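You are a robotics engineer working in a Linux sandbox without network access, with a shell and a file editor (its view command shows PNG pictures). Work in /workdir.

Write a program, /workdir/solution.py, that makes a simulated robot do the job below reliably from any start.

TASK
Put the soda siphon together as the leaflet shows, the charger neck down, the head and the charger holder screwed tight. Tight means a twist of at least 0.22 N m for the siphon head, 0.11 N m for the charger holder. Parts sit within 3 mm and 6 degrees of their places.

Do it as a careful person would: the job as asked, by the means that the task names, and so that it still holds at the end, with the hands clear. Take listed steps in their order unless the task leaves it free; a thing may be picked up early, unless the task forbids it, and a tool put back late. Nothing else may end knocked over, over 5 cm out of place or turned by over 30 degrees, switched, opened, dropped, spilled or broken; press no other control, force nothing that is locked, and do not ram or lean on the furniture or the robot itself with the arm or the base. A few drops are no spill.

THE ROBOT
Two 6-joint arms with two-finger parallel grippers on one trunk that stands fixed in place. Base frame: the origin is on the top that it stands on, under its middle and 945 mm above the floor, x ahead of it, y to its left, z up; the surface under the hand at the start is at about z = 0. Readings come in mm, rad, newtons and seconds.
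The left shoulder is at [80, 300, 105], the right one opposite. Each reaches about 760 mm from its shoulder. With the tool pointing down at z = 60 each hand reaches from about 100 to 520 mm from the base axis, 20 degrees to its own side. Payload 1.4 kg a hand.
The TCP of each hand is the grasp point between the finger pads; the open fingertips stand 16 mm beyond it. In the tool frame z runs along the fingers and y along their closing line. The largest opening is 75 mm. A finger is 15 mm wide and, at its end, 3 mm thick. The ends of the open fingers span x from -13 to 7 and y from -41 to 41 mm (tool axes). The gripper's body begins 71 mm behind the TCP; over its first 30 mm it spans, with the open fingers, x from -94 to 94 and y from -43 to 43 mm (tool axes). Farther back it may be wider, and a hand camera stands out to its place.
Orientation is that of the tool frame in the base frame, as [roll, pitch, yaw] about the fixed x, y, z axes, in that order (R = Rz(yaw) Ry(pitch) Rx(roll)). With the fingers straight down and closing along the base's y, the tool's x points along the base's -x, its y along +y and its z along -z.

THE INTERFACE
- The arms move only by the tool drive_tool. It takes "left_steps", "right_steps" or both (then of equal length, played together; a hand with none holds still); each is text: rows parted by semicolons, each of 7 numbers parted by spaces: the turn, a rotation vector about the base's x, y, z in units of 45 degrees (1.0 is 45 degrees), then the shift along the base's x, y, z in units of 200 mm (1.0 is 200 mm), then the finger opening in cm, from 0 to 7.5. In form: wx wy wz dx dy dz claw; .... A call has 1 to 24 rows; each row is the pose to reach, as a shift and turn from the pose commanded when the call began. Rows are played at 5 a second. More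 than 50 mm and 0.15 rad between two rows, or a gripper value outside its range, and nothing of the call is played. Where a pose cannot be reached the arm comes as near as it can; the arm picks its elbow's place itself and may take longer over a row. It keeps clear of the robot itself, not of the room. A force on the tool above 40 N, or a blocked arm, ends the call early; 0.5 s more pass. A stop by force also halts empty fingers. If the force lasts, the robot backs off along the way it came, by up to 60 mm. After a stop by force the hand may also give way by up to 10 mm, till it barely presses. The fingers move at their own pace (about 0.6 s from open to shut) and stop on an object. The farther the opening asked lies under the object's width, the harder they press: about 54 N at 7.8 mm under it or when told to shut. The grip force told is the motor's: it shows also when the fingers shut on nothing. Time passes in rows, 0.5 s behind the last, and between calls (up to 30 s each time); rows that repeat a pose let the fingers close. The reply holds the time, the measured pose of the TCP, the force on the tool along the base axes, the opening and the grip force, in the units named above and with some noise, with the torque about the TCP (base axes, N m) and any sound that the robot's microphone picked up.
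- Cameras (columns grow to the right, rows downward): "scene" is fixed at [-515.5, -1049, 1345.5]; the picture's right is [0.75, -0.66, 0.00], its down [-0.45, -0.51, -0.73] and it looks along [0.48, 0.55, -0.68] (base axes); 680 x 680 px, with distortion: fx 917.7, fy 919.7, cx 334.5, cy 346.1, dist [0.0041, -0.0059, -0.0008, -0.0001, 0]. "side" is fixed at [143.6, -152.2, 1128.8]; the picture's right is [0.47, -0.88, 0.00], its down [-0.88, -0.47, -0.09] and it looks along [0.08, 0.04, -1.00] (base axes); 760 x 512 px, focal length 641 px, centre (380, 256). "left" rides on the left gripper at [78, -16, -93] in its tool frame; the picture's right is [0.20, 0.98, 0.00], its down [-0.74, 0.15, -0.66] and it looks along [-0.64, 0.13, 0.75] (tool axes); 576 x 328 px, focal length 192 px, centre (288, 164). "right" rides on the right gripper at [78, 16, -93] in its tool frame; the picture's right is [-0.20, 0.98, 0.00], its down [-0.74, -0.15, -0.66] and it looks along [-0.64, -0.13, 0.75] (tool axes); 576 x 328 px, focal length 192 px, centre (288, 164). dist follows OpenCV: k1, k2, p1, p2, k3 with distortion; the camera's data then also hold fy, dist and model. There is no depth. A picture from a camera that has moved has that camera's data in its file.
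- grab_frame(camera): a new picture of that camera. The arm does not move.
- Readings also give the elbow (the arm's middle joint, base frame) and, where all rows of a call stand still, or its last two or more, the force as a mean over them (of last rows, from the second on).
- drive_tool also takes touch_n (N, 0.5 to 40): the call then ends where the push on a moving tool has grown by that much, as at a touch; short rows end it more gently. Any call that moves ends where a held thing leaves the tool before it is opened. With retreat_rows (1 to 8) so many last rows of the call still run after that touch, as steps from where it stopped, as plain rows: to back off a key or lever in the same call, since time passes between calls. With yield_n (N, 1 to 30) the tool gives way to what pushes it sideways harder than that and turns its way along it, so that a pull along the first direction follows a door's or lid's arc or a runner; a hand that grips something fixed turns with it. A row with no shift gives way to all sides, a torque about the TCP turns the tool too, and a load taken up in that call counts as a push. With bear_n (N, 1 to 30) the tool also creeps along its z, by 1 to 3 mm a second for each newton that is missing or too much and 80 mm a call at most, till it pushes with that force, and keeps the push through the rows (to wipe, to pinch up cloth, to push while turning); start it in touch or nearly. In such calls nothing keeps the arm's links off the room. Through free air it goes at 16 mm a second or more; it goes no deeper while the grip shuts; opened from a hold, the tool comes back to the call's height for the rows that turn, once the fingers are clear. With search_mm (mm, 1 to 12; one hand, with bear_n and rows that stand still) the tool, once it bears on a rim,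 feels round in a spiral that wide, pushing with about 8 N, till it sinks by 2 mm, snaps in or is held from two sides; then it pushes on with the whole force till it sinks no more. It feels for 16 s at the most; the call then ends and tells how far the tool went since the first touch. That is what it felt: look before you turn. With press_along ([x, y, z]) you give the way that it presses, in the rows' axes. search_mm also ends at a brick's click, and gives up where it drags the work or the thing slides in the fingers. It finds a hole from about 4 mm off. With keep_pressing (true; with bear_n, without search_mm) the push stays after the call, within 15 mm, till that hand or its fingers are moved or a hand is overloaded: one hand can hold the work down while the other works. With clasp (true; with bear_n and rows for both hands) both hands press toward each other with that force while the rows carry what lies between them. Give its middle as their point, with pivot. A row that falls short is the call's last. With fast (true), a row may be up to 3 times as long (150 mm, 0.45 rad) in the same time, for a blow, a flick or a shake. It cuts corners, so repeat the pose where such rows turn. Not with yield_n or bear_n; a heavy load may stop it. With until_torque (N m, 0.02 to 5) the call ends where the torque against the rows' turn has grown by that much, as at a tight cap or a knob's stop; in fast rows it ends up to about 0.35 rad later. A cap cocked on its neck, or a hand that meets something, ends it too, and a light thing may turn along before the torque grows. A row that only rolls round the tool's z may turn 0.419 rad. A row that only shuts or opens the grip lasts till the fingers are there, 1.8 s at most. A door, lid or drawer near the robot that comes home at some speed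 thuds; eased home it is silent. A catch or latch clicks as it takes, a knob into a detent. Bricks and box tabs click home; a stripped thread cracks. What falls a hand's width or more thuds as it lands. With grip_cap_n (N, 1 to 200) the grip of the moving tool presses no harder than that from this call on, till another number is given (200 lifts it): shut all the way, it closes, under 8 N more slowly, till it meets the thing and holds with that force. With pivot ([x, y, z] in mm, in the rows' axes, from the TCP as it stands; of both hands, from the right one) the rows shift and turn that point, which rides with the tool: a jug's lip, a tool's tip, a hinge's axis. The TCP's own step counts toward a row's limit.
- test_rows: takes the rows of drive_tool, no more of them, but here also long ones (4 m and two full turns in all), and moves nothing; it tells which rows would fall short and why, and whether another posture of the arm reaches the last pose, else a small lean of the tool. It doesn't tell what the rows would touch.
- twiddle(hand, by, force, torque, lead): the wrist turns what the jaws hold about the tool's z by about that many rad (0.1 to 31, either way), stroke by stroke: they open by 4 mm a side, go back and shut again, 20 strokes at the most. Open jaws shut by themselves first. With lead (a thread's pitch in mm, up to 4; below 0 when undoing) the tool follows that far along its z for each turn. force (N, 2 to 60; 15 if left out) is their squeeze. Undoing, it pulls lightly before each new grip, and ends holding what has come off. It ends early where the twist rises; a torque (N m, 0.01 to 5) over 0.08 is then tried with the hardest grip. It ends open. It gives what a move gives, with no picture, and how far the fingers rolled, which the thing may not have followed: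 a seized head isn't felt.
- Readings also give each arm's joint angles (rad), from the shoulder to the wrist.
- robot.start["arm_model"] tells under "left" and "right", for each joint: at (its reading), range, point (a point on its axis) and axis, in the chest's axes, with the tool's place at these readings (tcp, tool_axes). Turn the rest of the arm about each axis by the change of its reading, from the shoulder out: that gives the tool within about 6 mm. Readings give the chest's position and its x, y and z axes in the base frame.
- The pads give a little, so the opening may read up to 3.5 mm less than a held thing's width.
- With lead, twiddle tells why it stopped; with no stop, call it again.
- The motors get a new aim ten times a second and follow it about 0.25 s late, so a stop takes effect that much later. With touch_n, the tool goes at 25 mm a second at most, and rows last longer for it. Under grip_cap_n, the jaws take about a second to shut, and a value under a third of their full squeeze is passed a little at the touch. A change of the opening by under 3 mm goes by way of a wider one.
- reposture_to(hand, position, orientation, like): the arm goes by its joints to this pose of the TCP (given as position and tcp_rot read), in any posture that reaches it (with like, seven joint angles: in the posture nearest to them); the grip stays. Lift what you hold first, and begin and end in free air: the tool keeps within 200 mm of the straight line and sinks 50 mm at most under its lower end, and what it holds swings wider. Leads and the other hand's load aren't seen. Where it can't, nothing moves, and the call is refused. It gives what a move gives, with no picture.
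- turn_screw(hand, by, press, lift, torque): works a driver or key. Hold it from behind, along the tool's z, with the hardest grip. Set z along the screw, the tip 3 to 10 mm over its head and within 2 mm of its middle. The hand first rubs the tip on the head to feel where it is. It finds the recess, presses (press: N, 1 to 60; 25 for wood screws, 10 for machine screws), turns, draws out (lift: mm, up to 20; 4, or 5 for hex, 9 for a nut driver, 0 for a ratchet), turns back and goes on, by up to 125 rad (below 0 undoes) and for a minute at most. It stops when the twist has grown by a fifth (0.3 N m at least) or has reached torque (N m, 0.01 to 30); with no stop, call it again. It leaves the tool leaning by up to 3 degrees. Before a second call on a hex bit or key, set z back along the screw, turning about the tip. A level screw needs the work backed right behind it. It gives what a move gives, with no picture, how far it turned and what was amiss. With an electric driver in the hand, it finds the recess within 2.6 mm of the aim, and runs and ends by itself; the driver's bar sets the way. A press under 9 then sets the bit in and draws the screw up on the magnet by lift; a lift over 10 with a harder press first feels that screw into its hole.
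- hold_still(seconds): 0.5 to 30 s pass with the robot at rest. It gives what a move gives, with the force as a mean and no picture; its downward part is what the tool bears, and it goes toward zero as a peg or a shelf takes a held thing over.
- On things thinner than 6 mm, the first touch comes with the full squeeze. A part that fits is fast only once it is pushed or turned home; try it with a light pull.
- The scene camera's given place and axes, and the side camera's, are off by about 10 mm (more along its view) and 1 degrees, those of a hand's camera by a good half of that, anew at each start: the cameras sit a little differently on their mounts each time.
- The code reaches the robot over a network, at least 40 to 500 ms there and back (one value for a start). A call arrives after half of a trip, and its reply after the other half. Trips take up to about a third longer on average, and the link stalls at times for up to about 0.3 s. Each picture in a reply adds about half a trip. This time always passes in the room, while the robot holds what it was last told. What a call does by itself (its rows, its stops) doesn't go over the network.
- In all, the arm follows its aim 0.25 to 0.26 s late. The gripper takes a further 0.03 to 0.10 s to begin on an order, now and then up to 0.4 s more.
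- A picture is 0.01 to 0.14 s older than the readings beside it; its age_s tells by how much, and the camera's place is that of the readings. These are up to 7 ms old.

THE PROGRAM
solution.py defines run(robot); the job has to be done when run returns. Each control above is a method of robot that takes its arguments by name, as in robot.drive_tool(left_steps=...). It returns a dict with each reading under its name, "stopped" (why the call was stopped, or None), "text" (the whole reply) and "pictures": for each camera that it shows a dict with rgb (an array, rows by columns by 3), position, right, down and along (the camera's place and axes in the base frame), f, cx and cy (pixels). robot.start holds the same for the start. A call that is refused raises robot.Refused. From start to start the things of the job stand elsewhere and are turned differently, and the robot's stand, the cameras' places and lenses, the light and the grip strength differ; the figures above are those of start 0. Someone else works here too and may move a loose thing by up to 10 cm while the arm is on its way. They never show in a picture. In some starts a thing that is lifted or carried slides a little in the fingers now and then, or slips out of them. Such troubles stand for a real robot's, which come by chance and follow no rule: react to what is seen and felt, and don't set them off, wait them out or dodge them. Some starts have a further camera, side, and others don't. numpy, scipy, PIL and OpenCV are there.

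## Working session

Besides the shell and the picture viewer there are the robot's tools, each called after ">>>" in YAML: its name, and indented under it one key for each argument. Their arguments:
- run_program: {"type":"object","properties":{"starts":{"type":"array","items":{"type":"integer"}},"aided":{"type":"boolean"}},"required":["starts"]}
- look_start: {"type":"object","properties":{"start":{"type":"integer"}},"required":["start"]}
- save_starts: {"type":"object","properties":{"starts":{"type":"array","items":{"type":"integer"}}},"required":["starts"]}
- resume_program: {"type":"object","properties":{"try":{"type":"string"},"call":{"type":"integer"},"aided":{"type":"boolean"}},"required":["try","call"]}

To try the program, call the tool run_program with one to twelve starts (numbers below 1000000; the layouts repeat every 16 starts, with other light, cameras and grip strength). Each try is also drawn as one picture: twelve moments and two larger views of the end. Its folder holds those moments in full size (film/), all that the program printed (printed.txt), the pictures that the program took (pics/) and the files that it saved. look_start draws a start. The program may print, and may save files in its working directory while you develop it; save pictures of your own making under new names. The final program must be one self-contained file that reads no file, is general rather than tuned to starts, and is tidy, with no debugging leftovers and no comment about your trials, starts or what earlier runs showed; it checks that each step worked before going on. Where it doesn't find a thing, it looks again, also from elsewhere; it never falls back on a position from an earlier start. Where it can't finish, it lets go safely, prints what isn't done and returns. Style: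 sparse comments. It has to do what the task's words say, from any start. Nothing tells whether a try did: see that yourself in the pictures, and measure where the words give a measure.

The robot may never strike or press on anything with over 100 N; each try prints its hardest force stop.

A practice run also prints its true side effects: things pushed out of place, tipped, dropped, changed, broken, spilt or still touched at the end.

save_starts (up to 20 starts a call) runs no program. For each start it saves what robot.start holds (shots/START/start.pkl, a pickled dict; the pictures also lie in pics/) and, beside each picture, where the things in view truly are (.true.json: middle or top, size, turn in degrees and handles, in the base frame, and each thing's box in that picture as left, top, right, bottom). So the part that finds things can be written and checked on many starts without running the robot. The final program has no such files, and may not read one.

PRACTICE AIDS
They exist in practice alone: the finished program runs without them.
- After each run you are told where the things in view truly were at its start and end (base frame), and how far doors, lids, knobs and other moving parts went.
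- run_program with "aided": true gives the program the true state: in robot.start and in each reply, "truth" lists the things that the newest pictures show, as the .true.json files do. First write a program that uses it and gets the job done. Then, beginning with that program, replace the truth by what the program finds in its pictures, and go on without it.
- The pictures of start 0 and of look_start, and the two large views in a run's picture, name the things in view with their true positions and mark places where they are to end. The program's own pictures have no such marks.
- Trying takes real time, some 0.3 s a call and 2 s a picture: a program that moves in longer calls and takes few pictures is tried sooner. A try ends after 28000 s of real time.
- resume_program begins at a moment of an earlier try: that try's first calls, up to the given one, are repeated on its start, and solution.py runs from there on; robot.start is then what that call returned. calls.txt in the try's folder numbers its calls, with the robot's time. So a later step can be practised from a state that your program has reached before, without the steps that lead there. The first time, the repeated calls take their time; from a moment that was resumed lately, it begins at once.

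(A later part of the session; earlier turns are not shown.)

```bash
cd /workdir; cat src/b_vision.py; cat wrap.py mk.sh
```

```text
# ---------------------------------------------------------------- round parts in pictures

class Shape:
    """A solid of revolution: (radius, height) from the bottom up, the heights of its creases, its top holes."""

    def __init__(self, profile, creases=(), holes=()):
        self.profile = np.array(profile, float)
        self.creases, self.holes = tuple(creases), tuple(holes)
        self.radius, self.height = self.profile.max(0)

    def radius_at(self, z):
        heights = np.maximum.accumulate(self.profile[:, 1]) + 1e-6 * np.arange(len(self.profile))
        return np.interp(z, heights, self.profile[:, 0], left=-99, right=-99)

    def gap(self, r, z):
        """About the distance of points (radius, height) from the surface; below 0 inside."""
        a, b = self.profile[:-1], self.profile[1:]
        r, z = r[..., None], z[..., None]
        h = np.maximum(a[:, 1] - z, z - b[:, 1])
        return corner_gap(r - np.maximum(a[:, 0], b[:, 0]), h).min(-1)

    def topped(self, part, z):
        """This shape with another one set into or onto it, its lower end at height z."""
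        upper = part.profile + [0, z]
        if part.profile[0, 0] > self.radius_at(z + 1):
            joint = [self.profile[self.profile[:, 1] < z], [(self.radius_at(z - 0.01), z)], upper]
        else:
            joint = [self.profile, [(part.radius_at(self.height - z - 1), self.height)],
                     upper[upper[:, 1] > self.height - 0.01]]
        profile = np.vstack(joint)
        profile = profile[np.r_[True, norm(np.diff(profile, axis=0)) > 0.05]]
        return Shape(profile, self.creases + tuple(c + z for c in part.creases), part.holes)

    def lying(self, azimuth):
        """Pose on its side, its middle over the origin and its top toward `azimuth`."""
        slopes = span(0.2, 0.002)[:, None]
        heights = (self.profile[:, 0] * np.cos(slopes) - (self.profile[:, 1] - self.height / 2) * np.sin(slopes)).max(1)
        axis = unit(level(azimuth) + UP * np.tan(slopes[heights.argmin()]))
        return UP * heights.min() - axis * self.height / 2, axis

    @lru_cache(3000)
    def outline(self, out, up, step):
        """Visible edge points and their tangents for an eye `out` along x from the axis and `up` above the bottom."""
        P = np.vstack([[0, self.profile[0, 1]], self.profile, [0, self.height]])
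        d = np.diff(P, axis=0)
        length = norm(d)
        nr, nz = d[:, 1] / length, -d[:, 0] / length
        cos = (P[:-1, 0] - nz * (up - P[:-1, 1]) / np.maximum(nr, 1e-9)) / out
        points, tangents = [np.zeros((0, 3))], [np.zeros((0, 3))]
        for k in np.flatnonzero((nr > 1e-3) & (np.abs(cos) < 1)):
            n = max(1, round(length[k] / step))
            rz = P[k] + ((np.arange(n) + 0.5) / n)[:, None] * d[k]
            for sign in (1, -1):
                lift = np.array([[cos[k], sign * np.sqrt(1 - cos[k] ** 2), 0], UP])
                points.append(rz @ lift)
                tangents.append(np.tile(d[k] @ lift / length[k], (n, 1)))
        rings = [(*P[k], k) for k in range(1, len(P) - 1)]
        if up > self.height + 0.15 * out:
            rings += [(r, self.height, 0) for r in self.holes]
        for r, z, k in rings:
            n = max(8, int(2 * np.pi * r / step))
            a = (np.arange(n) + 0.5) * 2 * np.pi / n
            if k:
                below, above = (nr[j] * (out * np.cos(a) - r) + nz[j] * (up - z) > 0 for j in (k - 1, k))
                convex = d[k - 1, 0] * d[k, 1] > d[k - 1, 1] * d[k, 0]
                crease = any(abs(z - c) < 0.01 for c in self.creases)
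                a = a[((below ^ above) & convex) | (below & above & crease)]
            points.append(r * level(a) + z * UP)
            tangents.append(level(a + np.pi / 2))
        X, T = np.vstack(points), np.vstack(tangents)
        ray = X[:, None] + unit([out, 0, up] - X)[:, None] * np.geomspace(1.5, 2.5 * self.radius + 20, 14)[:, None]
        seen = (np.hypot(ray[..., 0], ray[..., 1]) > self.radius_at(ray[..., 2]) - 0.3).all(1)
        return X[seen], T[seen]


BOTTLE = Shape([(42, 0), (42, 5), (40, 9.5), (29.1, 9.7), (29, 138.4), (28.2, 145.3), (26.9, 149.9), (23.7, 156.3),
                (20.7, 160.4), (17.4, 164.7), (17.3, 178), (16.2, 180)], [9.7], [12.3])
SLEEVE = Shape([(11, 0), (11, 50.7), (15.8, 50.7), (15.8, 59)], [50.7, 59], [4.8])
RISER = Shape([(3.5, 0), (3.5, 160.8), (14.3, 160.8), (14.3, 170)])
HEAD = Shape([(23.1, 0), (23.1, 29.4), (21.7, 40.4), (16.9, 46.5), (12.4, 46.6), (12.4, 63.5)], [46.6], [9.3])
CHARGER = Shape([(4, 0), (4, 8), (9, 16), (9, 60), (8.1, 62.9), (6.1, 64.5)])
HOLDER = Shape([(16.7, 0), (16.7, 55), (16, 58.4), (14.6, 61.3), (9.8, 63.8), (4, 65)])
HEAD_WITH_LEVER = Shape([(23, 0), (23, 8), (55, 8), (55, 45), (20, 45), (17, 49), (13, 49), (13, 64)])
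WHOLE = (-1, 999)

FINGER = np.array([(7.7, 0, 15.7), (-6.8, 0, 11.9), (-48.1, 0, -45), (7.4, 1.95, 17.35), (7.7, 7.3, -12.95),
                   (7.8, 22, -48), (8, 29, -60), (8, 0, -72), (8, 29, -72), (-60, 0, -70)])
FINGER_EDGES = [(0, 1, 3), (1, 2, 14), (3, 4, 7), (4, 5, 10)]
HOUSING = grid((-80, 12), (-60, 60), (-66, -110))


def finger_corners(opening):
    return [(FINGER + [0, opening / 2, 0]) * [1, s, 1] for s in (1, -1)]


DIRECTIONS, SLIDE = 12, 12
TINTS = np.array([[1 / 3, 1 / 3, 1 / 3], [1, -1, 0], [0, 1, -1]]).T


@cache
def slides(reach):
    return grid(span(reach, 1), span(reach, 1))


def in_sight(eye, X, balls, solids):
    """Which lines from `eye` to X miss all balls and solids."""
    ray, length = unit(X - eye), norm(X - eye)[:, None]
    to = balls[:, :3] - eye[..., None, :]
    t = dot(ray[:, None], to)
    clear = ~((dot(to, to) - t ** 2 < balls[:, 3] ** 2) & (t > 0) & (t < length)).any(1)
    for solid in solids:
        middle, size = solid.bounds()
        t = dot(middle - eye, ray)[:, None]
        near = np.flatnonzero(norm(eye + t * ray - middle) < size)
        t = np.clip(t + np.linspace(-size, size, 40), 0, length - 3)[near]
        clear[near] &= solid.gap(X[near, None] + (t - length[near])[..., None] * ray[near, None]).min(1) > 0.7
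    return clear


class View:
    """One picture with its camera: `eye` is its place, the rows of R are right, down and along."""

    def __init__(self, picture):
        self.eye = np.array(picture['position'], float)
        self.R = turn(rotvec(np.array([picture[k] for k in ('right', 'down', 'along')], float)))
        self.focal = np.array([picture['f'], picture.get('fy', picture['f'])])
        self.centre = np.array([picture['cx'], picture['cy']]) - 0.5
        self.rgb = cv2.GaussianBlur(np.asarray(picture['rgb'], np.float32) + 12, (0, 0), 0.7)
        self.free = np.ones(self.rgb.shape[:2], np.float32)
        self.balls, self.solids, self.white = np.zeros((0, 4)), [], None

    def pixels(self, X):
        local = (X - self.eye) @ self.R.T
        return local[..., :2] / np.maximum(local[..., 2:], 1) * self.focal + self.centre

    def ground(self, uv, z):
        """Where pixels' rays meet the level plane at height z; far off where they miss it."""
        ray = np.c_[(uv - self.centre) / self.focal, np.ones(len(uv))] @ self.R
        t = (z - self.eye[2]) / ray[:, 2:]
        return self.eye + ray * np.where(t > 0, t, 1e4)

    def normals(self, X, T):
        d = unit(self.pixels(X + 0.01 * T) - self.pixels(X))
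        return np.stack([-d[..., 1], d[..., 0]], -1)

    def cover(self, X):
        hull = cv2.convexHull(np.round(self.pixels(X)).astype(np.int32))
        cv2.fillConvexPoly(self.free, hull, 0)
        cv2.polylines(self.free, [hull], True, 0, 4)

    @staticmethod
    def read(image, uv):
        flat = uv.reshape(len(uv), -1, 2).astype(np.float32)
        parts = [cv2.remap(image, flat[i:i + 30000], None, cv2.INTER_LINEAR) for i in range(0, len(flat), 30000)]
        return np.concatenate(parts).reshape(uv.shape[:-1] + image.shape[2:])

    def open_at(self, uv):
        inside = ((uv > 2) & (uv < np.array(self.free.shape[::-1]) - 3)).all(-1)
        return inside & (self.read(self.free, uv) > 0.99)

    def likeness(self, rgb, colour):
        """Near 1 for that colour: brightness and two hues beside the counter's, then their spreads."""
        tint = np.log(np.maximum(rgb, 1) / self.white) @ TINTS
        return np.exp(-(norm((tint - colour[0]) / colour[1]) / 1.5) ** 4)

    def unblocked(self, X):
        return in_sight(self.eye, X, self.balls, self.solids)

    @cached_property
    def edge_maps(self):
        """For each edge direction: near 1 on a clear edge, about 0 in clutter. The last map is `free`."""
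        soft = np.log(cv2.GaussianBlur(self.rgb, (0, 0), 0.8))
        gx, gy = (cv2.Sobel(soft, -1, i, 1 - i) / 8 for i in (1, 0))
        xx, xy, yy, maps = dot(gx, gx), dot(gx, gy), dot(gy, gy), []
        for c, s, _ in level(np.arange(DIRECTIONS) * np.pi / DIRECTIONS).tolist():
            a = np.abs(xx * c * c + 2 * xy * c * s + yy * s * s)
            a, b = np.sqrt(a), np.sqrt(np.abs(xx + yy - a))
            maps.append((a - b) / (a + b + 0.03) * self.free)
        return np.pad(maps + [self.free], ((0, 0), (2 * SLIDE,) * 2, (2 * SLIDE,) * 2))

    def sweep(self, uv, n, reach):
        """How well edge points fit the picture when slid by up to `reach` whole pixels: slides and scores."""
        windows = sliding_window_view(self.edge_maps, (2 * reach + 1,) * 2, (1, 2))
        direction = np.round(bearing(n) / np.pi * DIRECTIONS).astype(int) % DIRECTIONS
        u, v = np.clip(np.round(uv).astype(int) + 2 * SLIDE - reach, 0, np.array(windows.shape[2:0:-1]) - 1).T
        score = windows[direction, v, u].sum(0) / (windows[-1, v, u].sum(0) + 0.1 * len(uv) + 5)
        return slides(reach), score.T.ravel()

    def nearest_edges(self, uv, n, reach):
        """Offset along n to the likeliest edge within `reach` pixels, and its weight."""
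        offsets = span(reach + 1, 0.5)
        line = uv[:, None] + offsets[:, None] * n[:, None]
        strip = sum(self.read(self.rgb, line + k * n[:, None, ::-1] * [1, -1]) for k in (-1, 0, 1)) / 3
        g = norm((strip[:, 2:] - strip[:, :-2]) / (strip.mean(1, keepdims=True) + 1))
        before, mid, after, offsets = g[:, :-2], g[:, 1:-1], g[:, 2:], offsets[2:-2]
        merit = ((mid >= before) & (mid > after)) * mid / (mid + 0.06) * np.exp(-(offsets / reach) ** 2)
        i = merit.argmax(1)
        a, b, c, merit = (v[np.arange(len(i)), i] for v in (before, mid, after, merit))
        fine = 0.25 * np.clip((a - c) / np.minimum(a - 2 * b + c, -1e-9), -1, 1)
        return offsets[i] + fine, (merit > 0) * b ** 2 / (b ** 2 + 0.04 ** 2)

    def edge_points(self, shape, p, axis, heights=WHOLE, grain=1.0):
        up = (self.eye - p) @ axis
        out = self.eye - p - up * axis
        R = np.array([unit(out), skew(axis) @ unit(out), axis])
        out, up = max(round(norm(out) / grain), 1) * grain, round(up / grain) * grain
        reach = np.hypot(out, up - (max(heights[0], 0) + min(heights[1], shape.height)) / 2)
        X, T = shape.outline(out, up, 2.5 * reach / self.focal[0])
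        keep = (X[:, 2] > heights[0]) & (X[:, 2] < heights[1])
        return X[keep] @ R + p, T[keep] @ R

    def visible(self, X, T):
        keep = ((X - self.eye) @ self.R[2] > 20) & self.unblocked(X)
        if len(X):
            keep &= self.open_at(self.pixels(X))
        return X[keep], T[keep]


@dataclass
class Sight:
    """A rigid model matched to a picture: turned by R about `pivot`, then shifted."""
    pivot: np.ndarray
    shift: np.ndarray = field(default_factory=lambda: np.zeros(3))
    R: np.ndarray = field(default_factory=lambda: np.eye(3))
    quality = merit = count = reach = girth = 0
    info = prior = p = axis = rest = None

    def moved(self, X):
        return (X - self.pivot) @ self.R.T + self.pivot + self.shift

    def at(self, z):
        return self.p + z * self.axis


def refine(view, model, sight, prior, reaches=(4, 3, 2, 2, 1.5, 1.5)):
    """Pull a model onto the picture's edges. `model(sight)` gives its edge points and tangents."""
    sight.prior = prior
    for reach in reaches:
        X, T = view.visible(*model(sight))
        if len(X) < 10:
            sight.quality = 0
            break
        n, local = view.normals(X, T), (X - view.eye) @ view.R.T
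        offset, weight = view.nearest_edges(view.pixels(X), n, reach)
        g = n * view.focal / local[:, 2:]
        g = np.c_[g, -dot(g, local[:, :2]) / local[:, 2]] @ view.R
        A = np.c_[g, np.cross(X - sight.pivot - sight.shift, g)]
        state, step = np.r_[sight.shift, rotvec(sight.R)], np.zeros(6)
        for _ in range(5):
            miss = offset - A @ step
            w = weight / (1 + (miss / (0.25 * reach + 0.1)) ** 2) ** 2 * min(3, 300 / len(X))
            sight.info = A.T @ (A * w[:, None])
            step = np.linalg.solve(sight.info + prior, A.T @ (w * offset) - prior @ state)
        sight.shift, sight.R = sight.shift + step[:3], turn(step[3:]) @ sight.R
        sight.quality, sight.count = float(np.mean(weight * np.exp(-(miss / 0.7) ** 2))), len(X)
    return sight


def match(view, model, pivot, doubt, lean_doubt, tries=3):
    """Search round a model's expected pose, which is uncertain by `doubt` mm and `lean_doubt` rad."""
    X, T = model(Sight(pivot))
    keep = view.unblocked(X)
    X, T = X[keep], T[keep]
    ray, depth = unit(pivot - view.eye), (pivot - view.eye) @ view.R[2]
    if len(X) < 10 or depth < 30:
        return Sight(pivot)
    X, T = X[::len(X) // 100 + 1], T[::len(X) // 100 + 1]
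    n, pixel = view.normals(X, T), depth / view.focal[0]
    size = np.clip(np.ptp(view.pixels(X), axis=0).max() / 2, 5, 90)
    reach = int(min(SLIDE, 2.5 * doubt / pixel + 1))
    tiles = span(2.4 * doubt, (2 * reach + 1) * pixel)
    places = grid(tiles, tiles, span(2 * doubt, max(2.0 / size * depth, doubt / 2))) @ [view.R[0], view.R[1], ray]
    found = []
    for roll in span(2 * lean_doubt, max(3.0 / size, lean_doubt)):
        R = turn(roll * ray)
        for place in places[(norm(places) < 2.6 * doubt) & (places @ view.R[2] > -0.6 * depth)]:
            slide, score = view.sweep(view.pixels((X - pivot) @ R.T + pivot + place), n, reach)
            best = np.argsort(-score)[:12]
            shifts = place + slide[best] @ view.R[:2] * (depth + place @ view.R[2]) / view.focal[0]
            score = score[best] - 0.01 * (dot(shifts, shifts) / doubt ** 2 + (roll / lean_doubt) ** 2)
            found += zip(score, shifts, [R] * 12)
    prior = np.diag([doubt ** -2.0] * 3 + [lean_doubt ** -2.0] * 3)
    starts, sights = [], []
    for _, shift, R in sorted(found, key=lambda f: -f[0])[:500]:
        if len(starts) < tries and all(norm(across(shift - s, ray)) > 2.5 * pixel or norm(shift - s) > 3 / size * depth
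                                       for s in starts):
            starts.append(shift)
            sights.append(refine(view, model, Sight(pivot, shift, R), prior))
    return max(sights, key=lambda s: s.quality * s.count / (s.count + 15) - 0.005 * dot(s.shift, s.shift) / doubt ** 2)


def find_round(view, shape, p, axis, doubt, lean_doubt, heights=WHOLE):
    def model(sight):
        return view.edge_points(shape, sight.moved(p), sight.R @ axis, heights)

    X, _ = view.visible(*view.edge_points(shape, p, axis, heights))
    pivot = p + axis * (np.mean((X - p) @ axis) if len(X) else shape.height / 2)
    sight = match(view, model, pivot, doubt, lean_doubt)
    sight.p, sight.axis = sight.moved(p), sight.R @ axis
    sight.girth = np.median(norm(across(X - p, axis))) if len(X) else 1
    return sight


def colour_match(view, part, sight):
    """The share of a sighted part that has the part's colour."""
    z = np.linspace(*part.coloured, 5)[:, None, None]
    side = unit(np.cross(sight.axis, sight.pivot - view.eye)) * np.array([[-0.6], [0], [0.6]])
    X = (sight.at(z) + side * part.shape.radius_at(z)).reshape(-1, 3)
    X = view.visible(X, X)[0]
    return view.likeness(view.read(view.rgb, view.pixels(X)), part.colour).mean() if len(X) > 2 else 0.5


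def scan(view, part, rests, within, tries=4):
    """Sightings of a part that rests in one of the poses `rests`, shifted over the counter to places `within`."""
    tint = cv2.dilate(cv2.blur(view.likeness(view.rgb, part.colour), (3, 3)), np.ones((5, 5))) * view.free
    tile, mark = 2 * SLIDE + 1, np.mean(part.coloured)
    corners = grid(*(np.linspace(0, n - tile, n // tile + 1).astype(int) for n in tint.shape[::-1]))
    tint = sliding_window_view(tint.T, (tile, tile))[tuple(corners.T)].reshape(len(corners), -1)
    tiles, tint = corners[tint.max(1) > 0.5] + SLIDE, tint[tint.max(1) > 0.5]
    found = []
    for foot, axis, heights in rests:
        X = view.ground(tiles, foot[2] + mark * axis[2])
        near = np.flatnonzero((norm(X - view.eye) < 650) & within(X))
        for i in near[view.unblocked(X[near])]:
            E, T = view.edge_points(part.shape, X[i] - mark * axis, axis, heights, grain=20)
            E, T = E[::len(E) // 70 + 1], T[::len(E) // 70 + 1]
            slide, score = view.sweep(view.pixels(E), view.normals(E, T), SLIDE)
            j = (score * tint[i]).argmax()
            found.append((score[j] * tint[i, j], view.ground(tiles[i] + slide[j:j + 1], X[i, 2])[0], axis, heights))
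    sights = []
    for _, middle, axis, heights in sorted(found, key=lambda f: -f[0])[:tries]:
        p, doubt = middle - mark * axis, 0.025 * norm(middle - view.eye)
        sight = refine(view, lambda s: view.edge_points(part.shape, s.moved(p), s.R @ axis, heights),
                       Sight(middle), np.diag([doubt ** -2.0] * 3 + [(4 * DEG) ** -2] * 3))
        sight.p, sight.axis, sight.rest = sight.moved(p), sight.R @ axis, (p, axis, heights)
        sight.merit = sight.quality * sight.count / (sight.count + 12) * min(1, 2 * colour_match(view, part, sight))
        sight.reach = norm(middle - view.eye)
        sights.append(sight)
    return sights


def frame_score(view, corners, places, slack):
    """How well a rectangle's edges fit the picture at each place (x, y, turn), within `slack` pixels."""
    sides = np.roll(corners, -1, 0) - corners
    X = (corners[:, None] + np.linspace(0.05, 0.95, 10)[:, None] * sides[:, None]).reshape(-1, 3)
    R = np.swapaxes(turn(places[:, 2:] * UP), 1, 2)
    X, T = X @ R + places[:, None] * [1, 1, 0], np.repeat(unit(sides), 10, 0) @ R
    maps = np.array([cv2.dilate(m, np.ones((2 * slack + 1,) * 2)) - cv2.blur(np.abs(m), (25, 25))
                     for m in view.edge_maps[:-1]]) * view.edge_maps[-1]
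    direction = np.round(bearing(view.normals(X, T)) / np.pi * DIRECTIONS).astype(int) % DIRECTIONS
    u, v = np.moveaxis(np.clip(view.pixels(X) + 2 * SLIDE + 0.5, 0, np.array(maps.shape[:0:-1]) - 1).astype(int), -1, 0)
    return (maps[direction, v, u] * ((X - view.eye) @ view.R[2] > 50)).sum(1)


def finger_outline(opening):
    X, T = [], []
    for corners in finger_corners(opening):
        for a, b, n in FINGER_EDGES:
            X.append(corners[a] + np.linspace(0.12, 0.88, n)[:, None] * (corners[b] - corners[a]))
            T.append(np.tile(unit(corners[b] - corners[a]), (n, 1)))
    return np.vstack(X), np.vstack(T)


def find_fingers(view):
    """Match the open fingers in a view whose camera is given in tool axes."""
    X, T = finger_outline(FULL_OPEN)
    n, shifts = view.normals(X, T), grid(span(11, 1), span(11, 1), span(22, 2)) @ view.R
    u, v = np.moveaxis(np.round(view.pixels(X + shifts[:, None])).astype(int) + 2 * SLIDE, -1, 0)
    score = view.edge_maps[np.round(bearing(n) / np.pi * DIRECTIONS).astype(int) % DIRECTIONS, v, u].mean(1)
    sight = Sight(view.eye, shifts[score.argmax()])
    prior = np.diag([8.0 ** -2] * 3 + [(0.5 * DEG) ** -2] * 3)
    return refine(view, lambda s: (s.moved(X), T @ s.R.T), sight, prior)


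# ---- development wrapper
import pickle,time,traceback,os,copy
np.set_printoptions(precision=1,suppress=True,linewidth=200)
NM={'siphon bottle':'bottle','measuring sleeve':'sleeve','riser tube':'riser','gas charger':'charger','siphon head':'head','charger holder':'holder'}
KEY={'bottle':'bottle','measuring sleeve':'sleeve','riser tube':'riser','charger':'charger','siphon head':'head','charger holder':'holder'}
class Dev:
    def __init__(s,robot):
        s.r=robot; s.start=robot.start; s.Refused=robot.Refused; s.T={}; s.n=0; s.f=open('dev.txt','w',buffering=1); s.lf=open('calls.pkl','wb'); s.w=None; s.t0=time.time(); s.t=0; s.truth(robot.start); os.makedirs('ov',exist_ok=True); s.keep('start',{},robot.start); s.hook=None
    def keep(s,name,kw,rep): pickle.dump((name,kw,rep),s.lf); s.lf.flush()
    def truth(s,rep):
        s.fresh=set()
        for t in rep.get('truth',[]): s.T[NM.get(t['name'],t['name'])]=t; s.fresh.add(NM.get(t['name'],t['name']))
    def say(s,*a): print(f'[{s.n} {time.time()-s.t0:.0f}s]',*a,file=s.f)
    def __getattr__(s,name):
        def call(**kw):
            rep=getattr(s.r,name)(**kw); s.n+=1; s.truth(rep); s.keep(name,kw,rep)
            if name!='grab_frame':
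                h='left' if 'left_steps' in kw else 'right'; rows=kw.get(h+'_steps','').split(';'); s.t=rep.get('time_s',0)
                last=np.array(rows[-1].split(),float) if rows[0] else np.zeros(7)
                snd=[l for l in rep['text'].split('\n') if not l.startswith(('left_','right_','time_s','chest','truth','left joints allow','right joints allow','stopped'))]
                s.say(name[:5],h[0],len(rows),'d',last[3:6]*200,'w%.0f'%(45*norm(last[:3])),{k:v for k,v in kw.items() if 'steps' not in k} or '','P',np.array(rep[h+'_position']),'F',np.array(rep[h+'_force']),'Tz',rep[h+'_ft_torque'][2],rep[('left' if h=='right' else 'right')+'_ft_torque'][2],'g',rep[h+'_gripper_width'],rep[h+'_gripper_force'],'STOP '+rep['stopped'] if rep['stopped'] else '','SND '+' '.join(snd)[:200] if ''.join(snd).strip() else '')
            return rep
        return call
def brief(x):
    if isinstance(x,(Arm,Part)): return x.name.split()[-1]
    if isinstance(x,Grip): return f'{x.z:.0f}/{np.arctan2(-x.axis[0],-x.axis[2])/DEG:.0f}'
    if isinstance(x,np.ndarray): return f'az{bearing(-x[:,0])/DEG:.0f}' if x.shape==(3,3) else str(x) if x.size<7 else '..'
    if isinstance(x,(tuple,list)): return '('+','.join(brief(y) for y in x[:7])+')'
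    if isinstance(x,(float,np.floating)): return f'{x:.2f}'
    return '..' if isinstance(x,(dict,Shot)) else str(x)
def spy(w,dev):
    dev.w=w; w.dev=dev; hv=w.hand_view; see=w.see; sight=w.sight; picture=w.picture; ids={}
    def pic(arm): p=picture(arm); p['id']=dev.n; return p
    def hand_view(arm,pic):
        v=hv(arm,pic); v.im=(255*(pic['rgb'][:,:,::-1]/255.)**.7).astype(np.uint8).copy(); v.id=pic.get('id',0); v.txt=arm.name[0]+str(v.id)
        if not os.path.exists(f'ov/{v.id:04d}.jpg'): dump(v)
        return v
    def dump(v):
        im=v.im[::-1,::-1].copy(); cv2.putText(im,v.txt,(4,14),0,.45,(0,255,255),1); cv2.imwrite(f'ov/{v.id:04d}.jpg',im,[cv2.IMWRITE_JPEG_QUALITY,95])
    def sight2(arm,view,part,*a,**k):
        s=sight(arm,view,part,*a,**k); dev.s=s; return s
    def see2(arm,view,part,*a,**k):
        ok=see(arm,view,part,*a,**k); s=dev.s; key=KEY[part.name]
        X,_=view.visible(*view.edge_points(part.shape,s.p,s.axis,part.shown))
        for u in np.round(view.pixels(X)).astype(int) if len(X) else []: view.im[u[1],u[0]]=(0,255,0) if ok else (0,0,255)
        view.txt+=f' {key[:3]} {s.quality:.2f}'; dump(view); t=dev.T.get(key) if key in dev.fresh and view.id==dev.n else None
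        dev.say('   see',arm.name[0],key,bool(ok),f'q{s.quality:.2f} n{s.count}','sh',s.shift,'rot',rotvec(s.R)/DEG,'est',part.at(90 if part is w.bottle else part.shape.height/2),part.pose()[1][:2]/DEG,*(['true',t['centre'],t['tilt']] if t else []))
        return ok
    w.hand_view,w.see,w.sight,w.picture=hand_view,see2,sight2,pic
    def trace(name,pre=True):
        f=getattr(w,name)
        def g(*a,**k):
            if pre: dev.say('>>',name,*[brief(x) for x in a],f't={dev.t:.0f}')
            if dev.hook: dev.hook(name,*a)
            try: r=f(*a,**k)
            except Trouble as e:
                if not hasattr(e,'said'): dev.say('TROUBLE',name,e); e.said=1
                raise
            if r is not None: dev.say('<<',name,brief(r))
            return r
        setattr(w,name,g)
    for n in 'survey mount locate approach pick put_down insert post lower seated tighten snug let_go clear_away shove'.split(): trace(n)
    for n in 'centre detour find travel withdraw'.split(): trace(n,False)
    route=w.route
    def route2(arm,goal):
        try: return route(arm,goal)
        except Trouble:
            pickle.dump(dict(arm=arm.name,goal=goal,arms=[dict(read=a.read,error=a.error,width=a.width,part=a.part and a.part.name,grip=a.grip and vars(a.grip)) for a in w.arms],parts=[dict(p=p.p,axis=p.axis,shown=p.shown,lost=p.lost) for p in w.parts],boxes=[dict(p=b.p,R=b.R) for b in w.boxes],fitted={p.name:z for p,z in w.fitted.items()}),open(f'route{dev.n}.pkl','wb')); raise
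    w.route=route2
    watch=w.watch
    def watch2(arm):
        r=watch(arm); part=arm.part; b=w.bottle; h=w.height(part); z=max(FITS[part.name].mouth-h,0) if not FITS[part.name].thread else 0
        dev.say('OFFSET',across(part.at(z)-b.p,b.axis)[:2],'h %.1f'%h,(part.pose()[1]-b.axis)[:2]/DEG); return r
    w.watch=watch2
    seated=w.seated; stack=w.stack
    def stack2(part,z):
        if z is not None and part.p is not None: dev.say('SEAT',part.name,'dz %.1f'%(w.height(part)-z),'top off',across(part.at(part.shape.height)-w.bottle.p,w.bottle.axis)[:2],'lean',(part.axis-w.bottle.axis)[:2]/DEG)
        stack(part,z)
    w.stack=stack2
HOOK=None
def run(robot):
    dev=Dev(robot)
    try:
        w=Job(dev); spy(w,dev)
        if HOOK: HOOK(w,dev)
        w.assemble()
    except Exception: dev.say(traceback.format_exc()); print(traceback.format_exc()[-900:])
    dev.say('END',f't={dev.t:.0f} cpu={time.process_time():.0f}')
#!/bin/bash
cd /workdir; cat src/[a-z]_*.py wrap.py "$@" > solution.py
```

```bash
cd /workdir; ls runs/020_start232; wc -l runs/020_start232/calls.txt; awk 'NR>95 && NR<300' runs/020_start232/calls.txt | cut -c1-130 | head -220
```

```text
calls.txt
film.png
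printed.txt
solution.py
579 runs/020_start232/calls.txt
96 172.4 s grab_frame
97 175.8 s drive_tool
98 176.0 s grab_frame
99 178.7 s drive_tool
100 178.9 s grab_frame
101 182.7 s drive_tool
102 182.9 s grab_frame
103 187.2 s drive_tool
104 187.4 s grab_frame
105 188.3 s grab_frame
106 190.0 s drive_tool
107 190.9 s drive_tool
108 191.8 s drive_tool
109 192.9 s drive_tool
110 193.1 s grab_frame
111 193.9 s grab_frame
112 198.0 s drive_tool
113 198.2 s grab_frame
114 199.0 s grab_frame
115 200.4 s drive_tool
116 201.3 s drive_tool
117 202.2 s drive_tool
118 203.1 s drive_tool
119 203.3 s grab_frame
120 204.3 s grab_frame
121 205.9 s drive_tool
122 206.8 s drive_tool
123 207.7 s drive_tool
124 208.6 s drive_tool
125 208.8 s grab_frame
126 209.7 s grab_frame
127 211.1 s drive_tool
128 212.0 s drive_tool
129 213.0 s drive_tool
130 213.9 s drive_tool
131 214.1 s grab_frame
132 214.9 s grab_frame
133 216.2 s drive_tool
134 217.1 s drive_tool
135 218.0 s drive_tool
136 218.9 s drive_tool
137 219.1 s grab_frame
138 219.9 s grab_frame
139 221.4 s drive_tool
140 221.6 s grab_frame
141 222.6 s grab_frame
142 224.8 s drive_tool
143 225.0 s grab_frame
144 225.8 s grab_frame
145 228.5 s drive_tool
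146 228.7 s grab_frame
147 229.4 s grab_frame
148 232.1 s drive_tool
149 232.3 s grab_frame
150 233.4 s grab_frame
151 235.9 s drive_tool
152 236.1 s grab_frame
153 237.5 s grab_frame
154 241.5 s drive_tool
155 244.0 s drive_tool
156 244.2 s grab_frame
157 245.1 s grab_frame
158 247.5 s drive_tool
159 248.4 s drive_tool
160 249.3 s drive_tool
161 250.2 s drive_tool
162 250.4 s grab_frame
163 251.2 s grab_frame
164 253.3 s drive_tool
165 254.2 s drive_tool
166 255.1 s drive_tool
167 256.0 s drive_tool
168 256.1 s grab_frame
169 257.1 s grab_frame
170 258.9 s drive_tool
171 259.1 s grab_frame
172 260.1 s grab_frame
173 262.5 s drive_tool
174 262.7 s grab_frame
175 263.8 s grab_frame
176 266.6 s drive_tool
177 266.8 s grab_frame
178 267.9 s grab_frame
179 270.6 s drive_tool
180 270.8 s grab_frame
181 272.5 s grab_frame
182 275.0 s drive_tool
183 275.2 s grab_frame
184 276.7 s grab_frame
185 281.3 s drive_tool
186 283.2 s drive_tool
187 283.4 s grab_frame
188 284.5 s grab_frame
189 286.6 s drive_tool
190 287.5 s drive_tool
191 288.4 s drive_tool
192 289.3 s drive_tool
193 289.5 s grab_frame
194 290.4 s grab_frame
195 291.9 s drive_tool
196 292.8 s drive_tool
197 293.7 s drive_tool
198 294.6 s drive_tool
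199 294.8 s grab_frame
200 295.7 s grab_frame
201 297.2 s drive_tool
202 298.1 s drive_tool
203 299.0 s drive_tool
204 299.9 s drive_tool
205 300.1 s grab_frame
206 300.9 s grab_frame
207 302.6 s drive_tool
208 302.9 s grab_frame
209 303.8 s grab_frame
210 306.1 s drive_tool
211 306.3 s grab_frame
212 307.6 s grab_frame
213 310.1 s drive_tool
214 310.3 s grab_frame
215 311.1 s grab_frame
216 312.6 s drive_tool
217 312.7 s grab_frame
218 313.5 s grab_frame
219 316.0 s drive_tool
220 316.2 s grab_frame
221 317.8 s grab_frame
222 320.9 s drive_tool
223 321.1 s grab_frame
224 322.1 s grab_frame
225 325.7 s drive_tool
226 327.3 s drive_tool
227 327.5 s grab_frame
228 328.4 s grab_frame
229 330.5 s drive_tool
230 331.6 s drive_tool
231 332.5 s drive_tool
232 333.4 s drive_tool
233 333.6 s grab_frame
234 334.3 s grab_frame
235 335.8 s drive_tool
236 336.7 s drive_tool
237 337.6 s drive_tool
238 338.5 s drive_tool
239 338.7 s grab_frame
240 339.4 s grab_frame
241 340.9 s drive_tool
242 341.1 s grab_frame
243 341.8 s grab_frame
244 343.3 s drive_tool
245 343.5 s grab_frame
246 344.3 s grab_frame
247 346.4 s drive_tool
248 346.6 s grab_frame
249 347.4 s grab_frame
250 348.8 s drive_tool
251 349.0 s grab_frame
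252 349.9 s grab_frame
253 352.6 s drive_tool
254 352.8 s grab_frame
255 354.1 s grab_frame
256 356.8 s drive_tool
257 357.0 s grab_frame
258 358.4 s grab_frame
259 361.6 s drive_tool
260 361.8 s grab_frame
261 363.2 s grab_frame
262 367.7 s drive_tool
263 369.6 s drive_tool
264 369.8 s grab_frame
265 371.2 s grab_frame
266 374.0 s drive_tool
267 376.9 s drive_tool
268 378.2 s drive_tool
269 381.7 s drive_tool
270 384.4 s drive_tool
271 386.0 s drive_tool
272 387.8 s drive_tool
273 388.1 s grab_frame
274 390.7 s drive_tool
275 392.8 s drive_tool
276 394.8 s drive_tool
277 396.7 s drive_tool
278 396.9 s grab_frame
279 399.2 s drive_tool
280 401.4 s drive_tool
281 403.3 s drive_tool
282 403.5 s grab_frame
283 406.5 s drive_tool
284 408.7 s drive_tool
285 408.9 s grab_frame
286 411.7 s drive_tool
287 414.2 s drive_tool
288 414.4 s grab_frame
289 417.5 s drive_tool
290 419.9 s drive_tool
291 420.9 s drive_tool
292 422.6 s drive_tool
293 423.9 s drive_tool
294 424.0 s grab_frame
295 428.5 s drive_tool
296 431.6 s drive_tool
297 433.2 s drive_tool
298 436.6 s drive_tool
299 439.5 s drive_tool
```

```bash
cd /workdir; ./mk.sh; df -h . | tail -1; free -m | head -2
```

```text
/dev/vda        252G  2.7G   79G   4% /
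               total        used        free      shared  buff/cache   available
Mem:            3984         309        3725          13         149        3675
```

>>> run_program:
  starts: [232]
  aided: true

```text
start 232: the program ran to its end; ended at 689 s after 464 calls; force stops 0; side effects: none; picture: runs/021_start232/film.png
truly, at the start (base frame, mm): siphon bottle middle [284.0, -38.0, 90.0], turned -19.0 degrees; measuring sleeve middle [236.0, 350.0, 30.0], turned 17.0 degrees; riser tube middle [223.0, 218.0, 91.0], turned -65.0 degrees; gas charger middle [255.0, 181.0, 68.0], turned -52.0 degrees; siphon head middle [255.0, -250.0, 32.0], turned -77.0 degrees; charger holder middle [349.0, -160.0, 33.0], turned 104.0 degrees; leaflet middle [543.0, -256.0, 133.0], turned -89.0 degrees; parts block middle [224.0, 220.0, 26.0], turned -52.0 degrees; napkin caddy middle [725.0, 365.0, -59.0], turned -90.0 degrees; round tray middle [270.0, -700.0, 12.0], turned -90.0 degrees
truly, at the end (base frame, mm): siphon bottle middle [287.0, -33.0, 90.0], turned -31.0 degrees; measuring sleeve middle [288.0, -33.0, 159.0], turned -89.0 degrees; riser tube middle [288.0, -34.0, 114.0], turned -109.0 degrees; gas charger middle [287.0, -33.0, 249.0], turned -95.0 degrees; siphon head middle [285.0, -31.0, 203.0], turned -49.0 degrees; charger holder middle [287.0, -33.0, 257.0], turned 137.0 degrees; parts block middle [224.0, 220.0, 26.0], turned -52.0 degrees; leaflet middle [543.0, -256.0, 133.0], turned -89.0 degrees
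The measuring sleeve is in place.
The riser tube is in place.
The siphon head is in place.
The charger is in place.
Working on the charger holder: the charger holder is not where it was.
The charger holder is in place.
```

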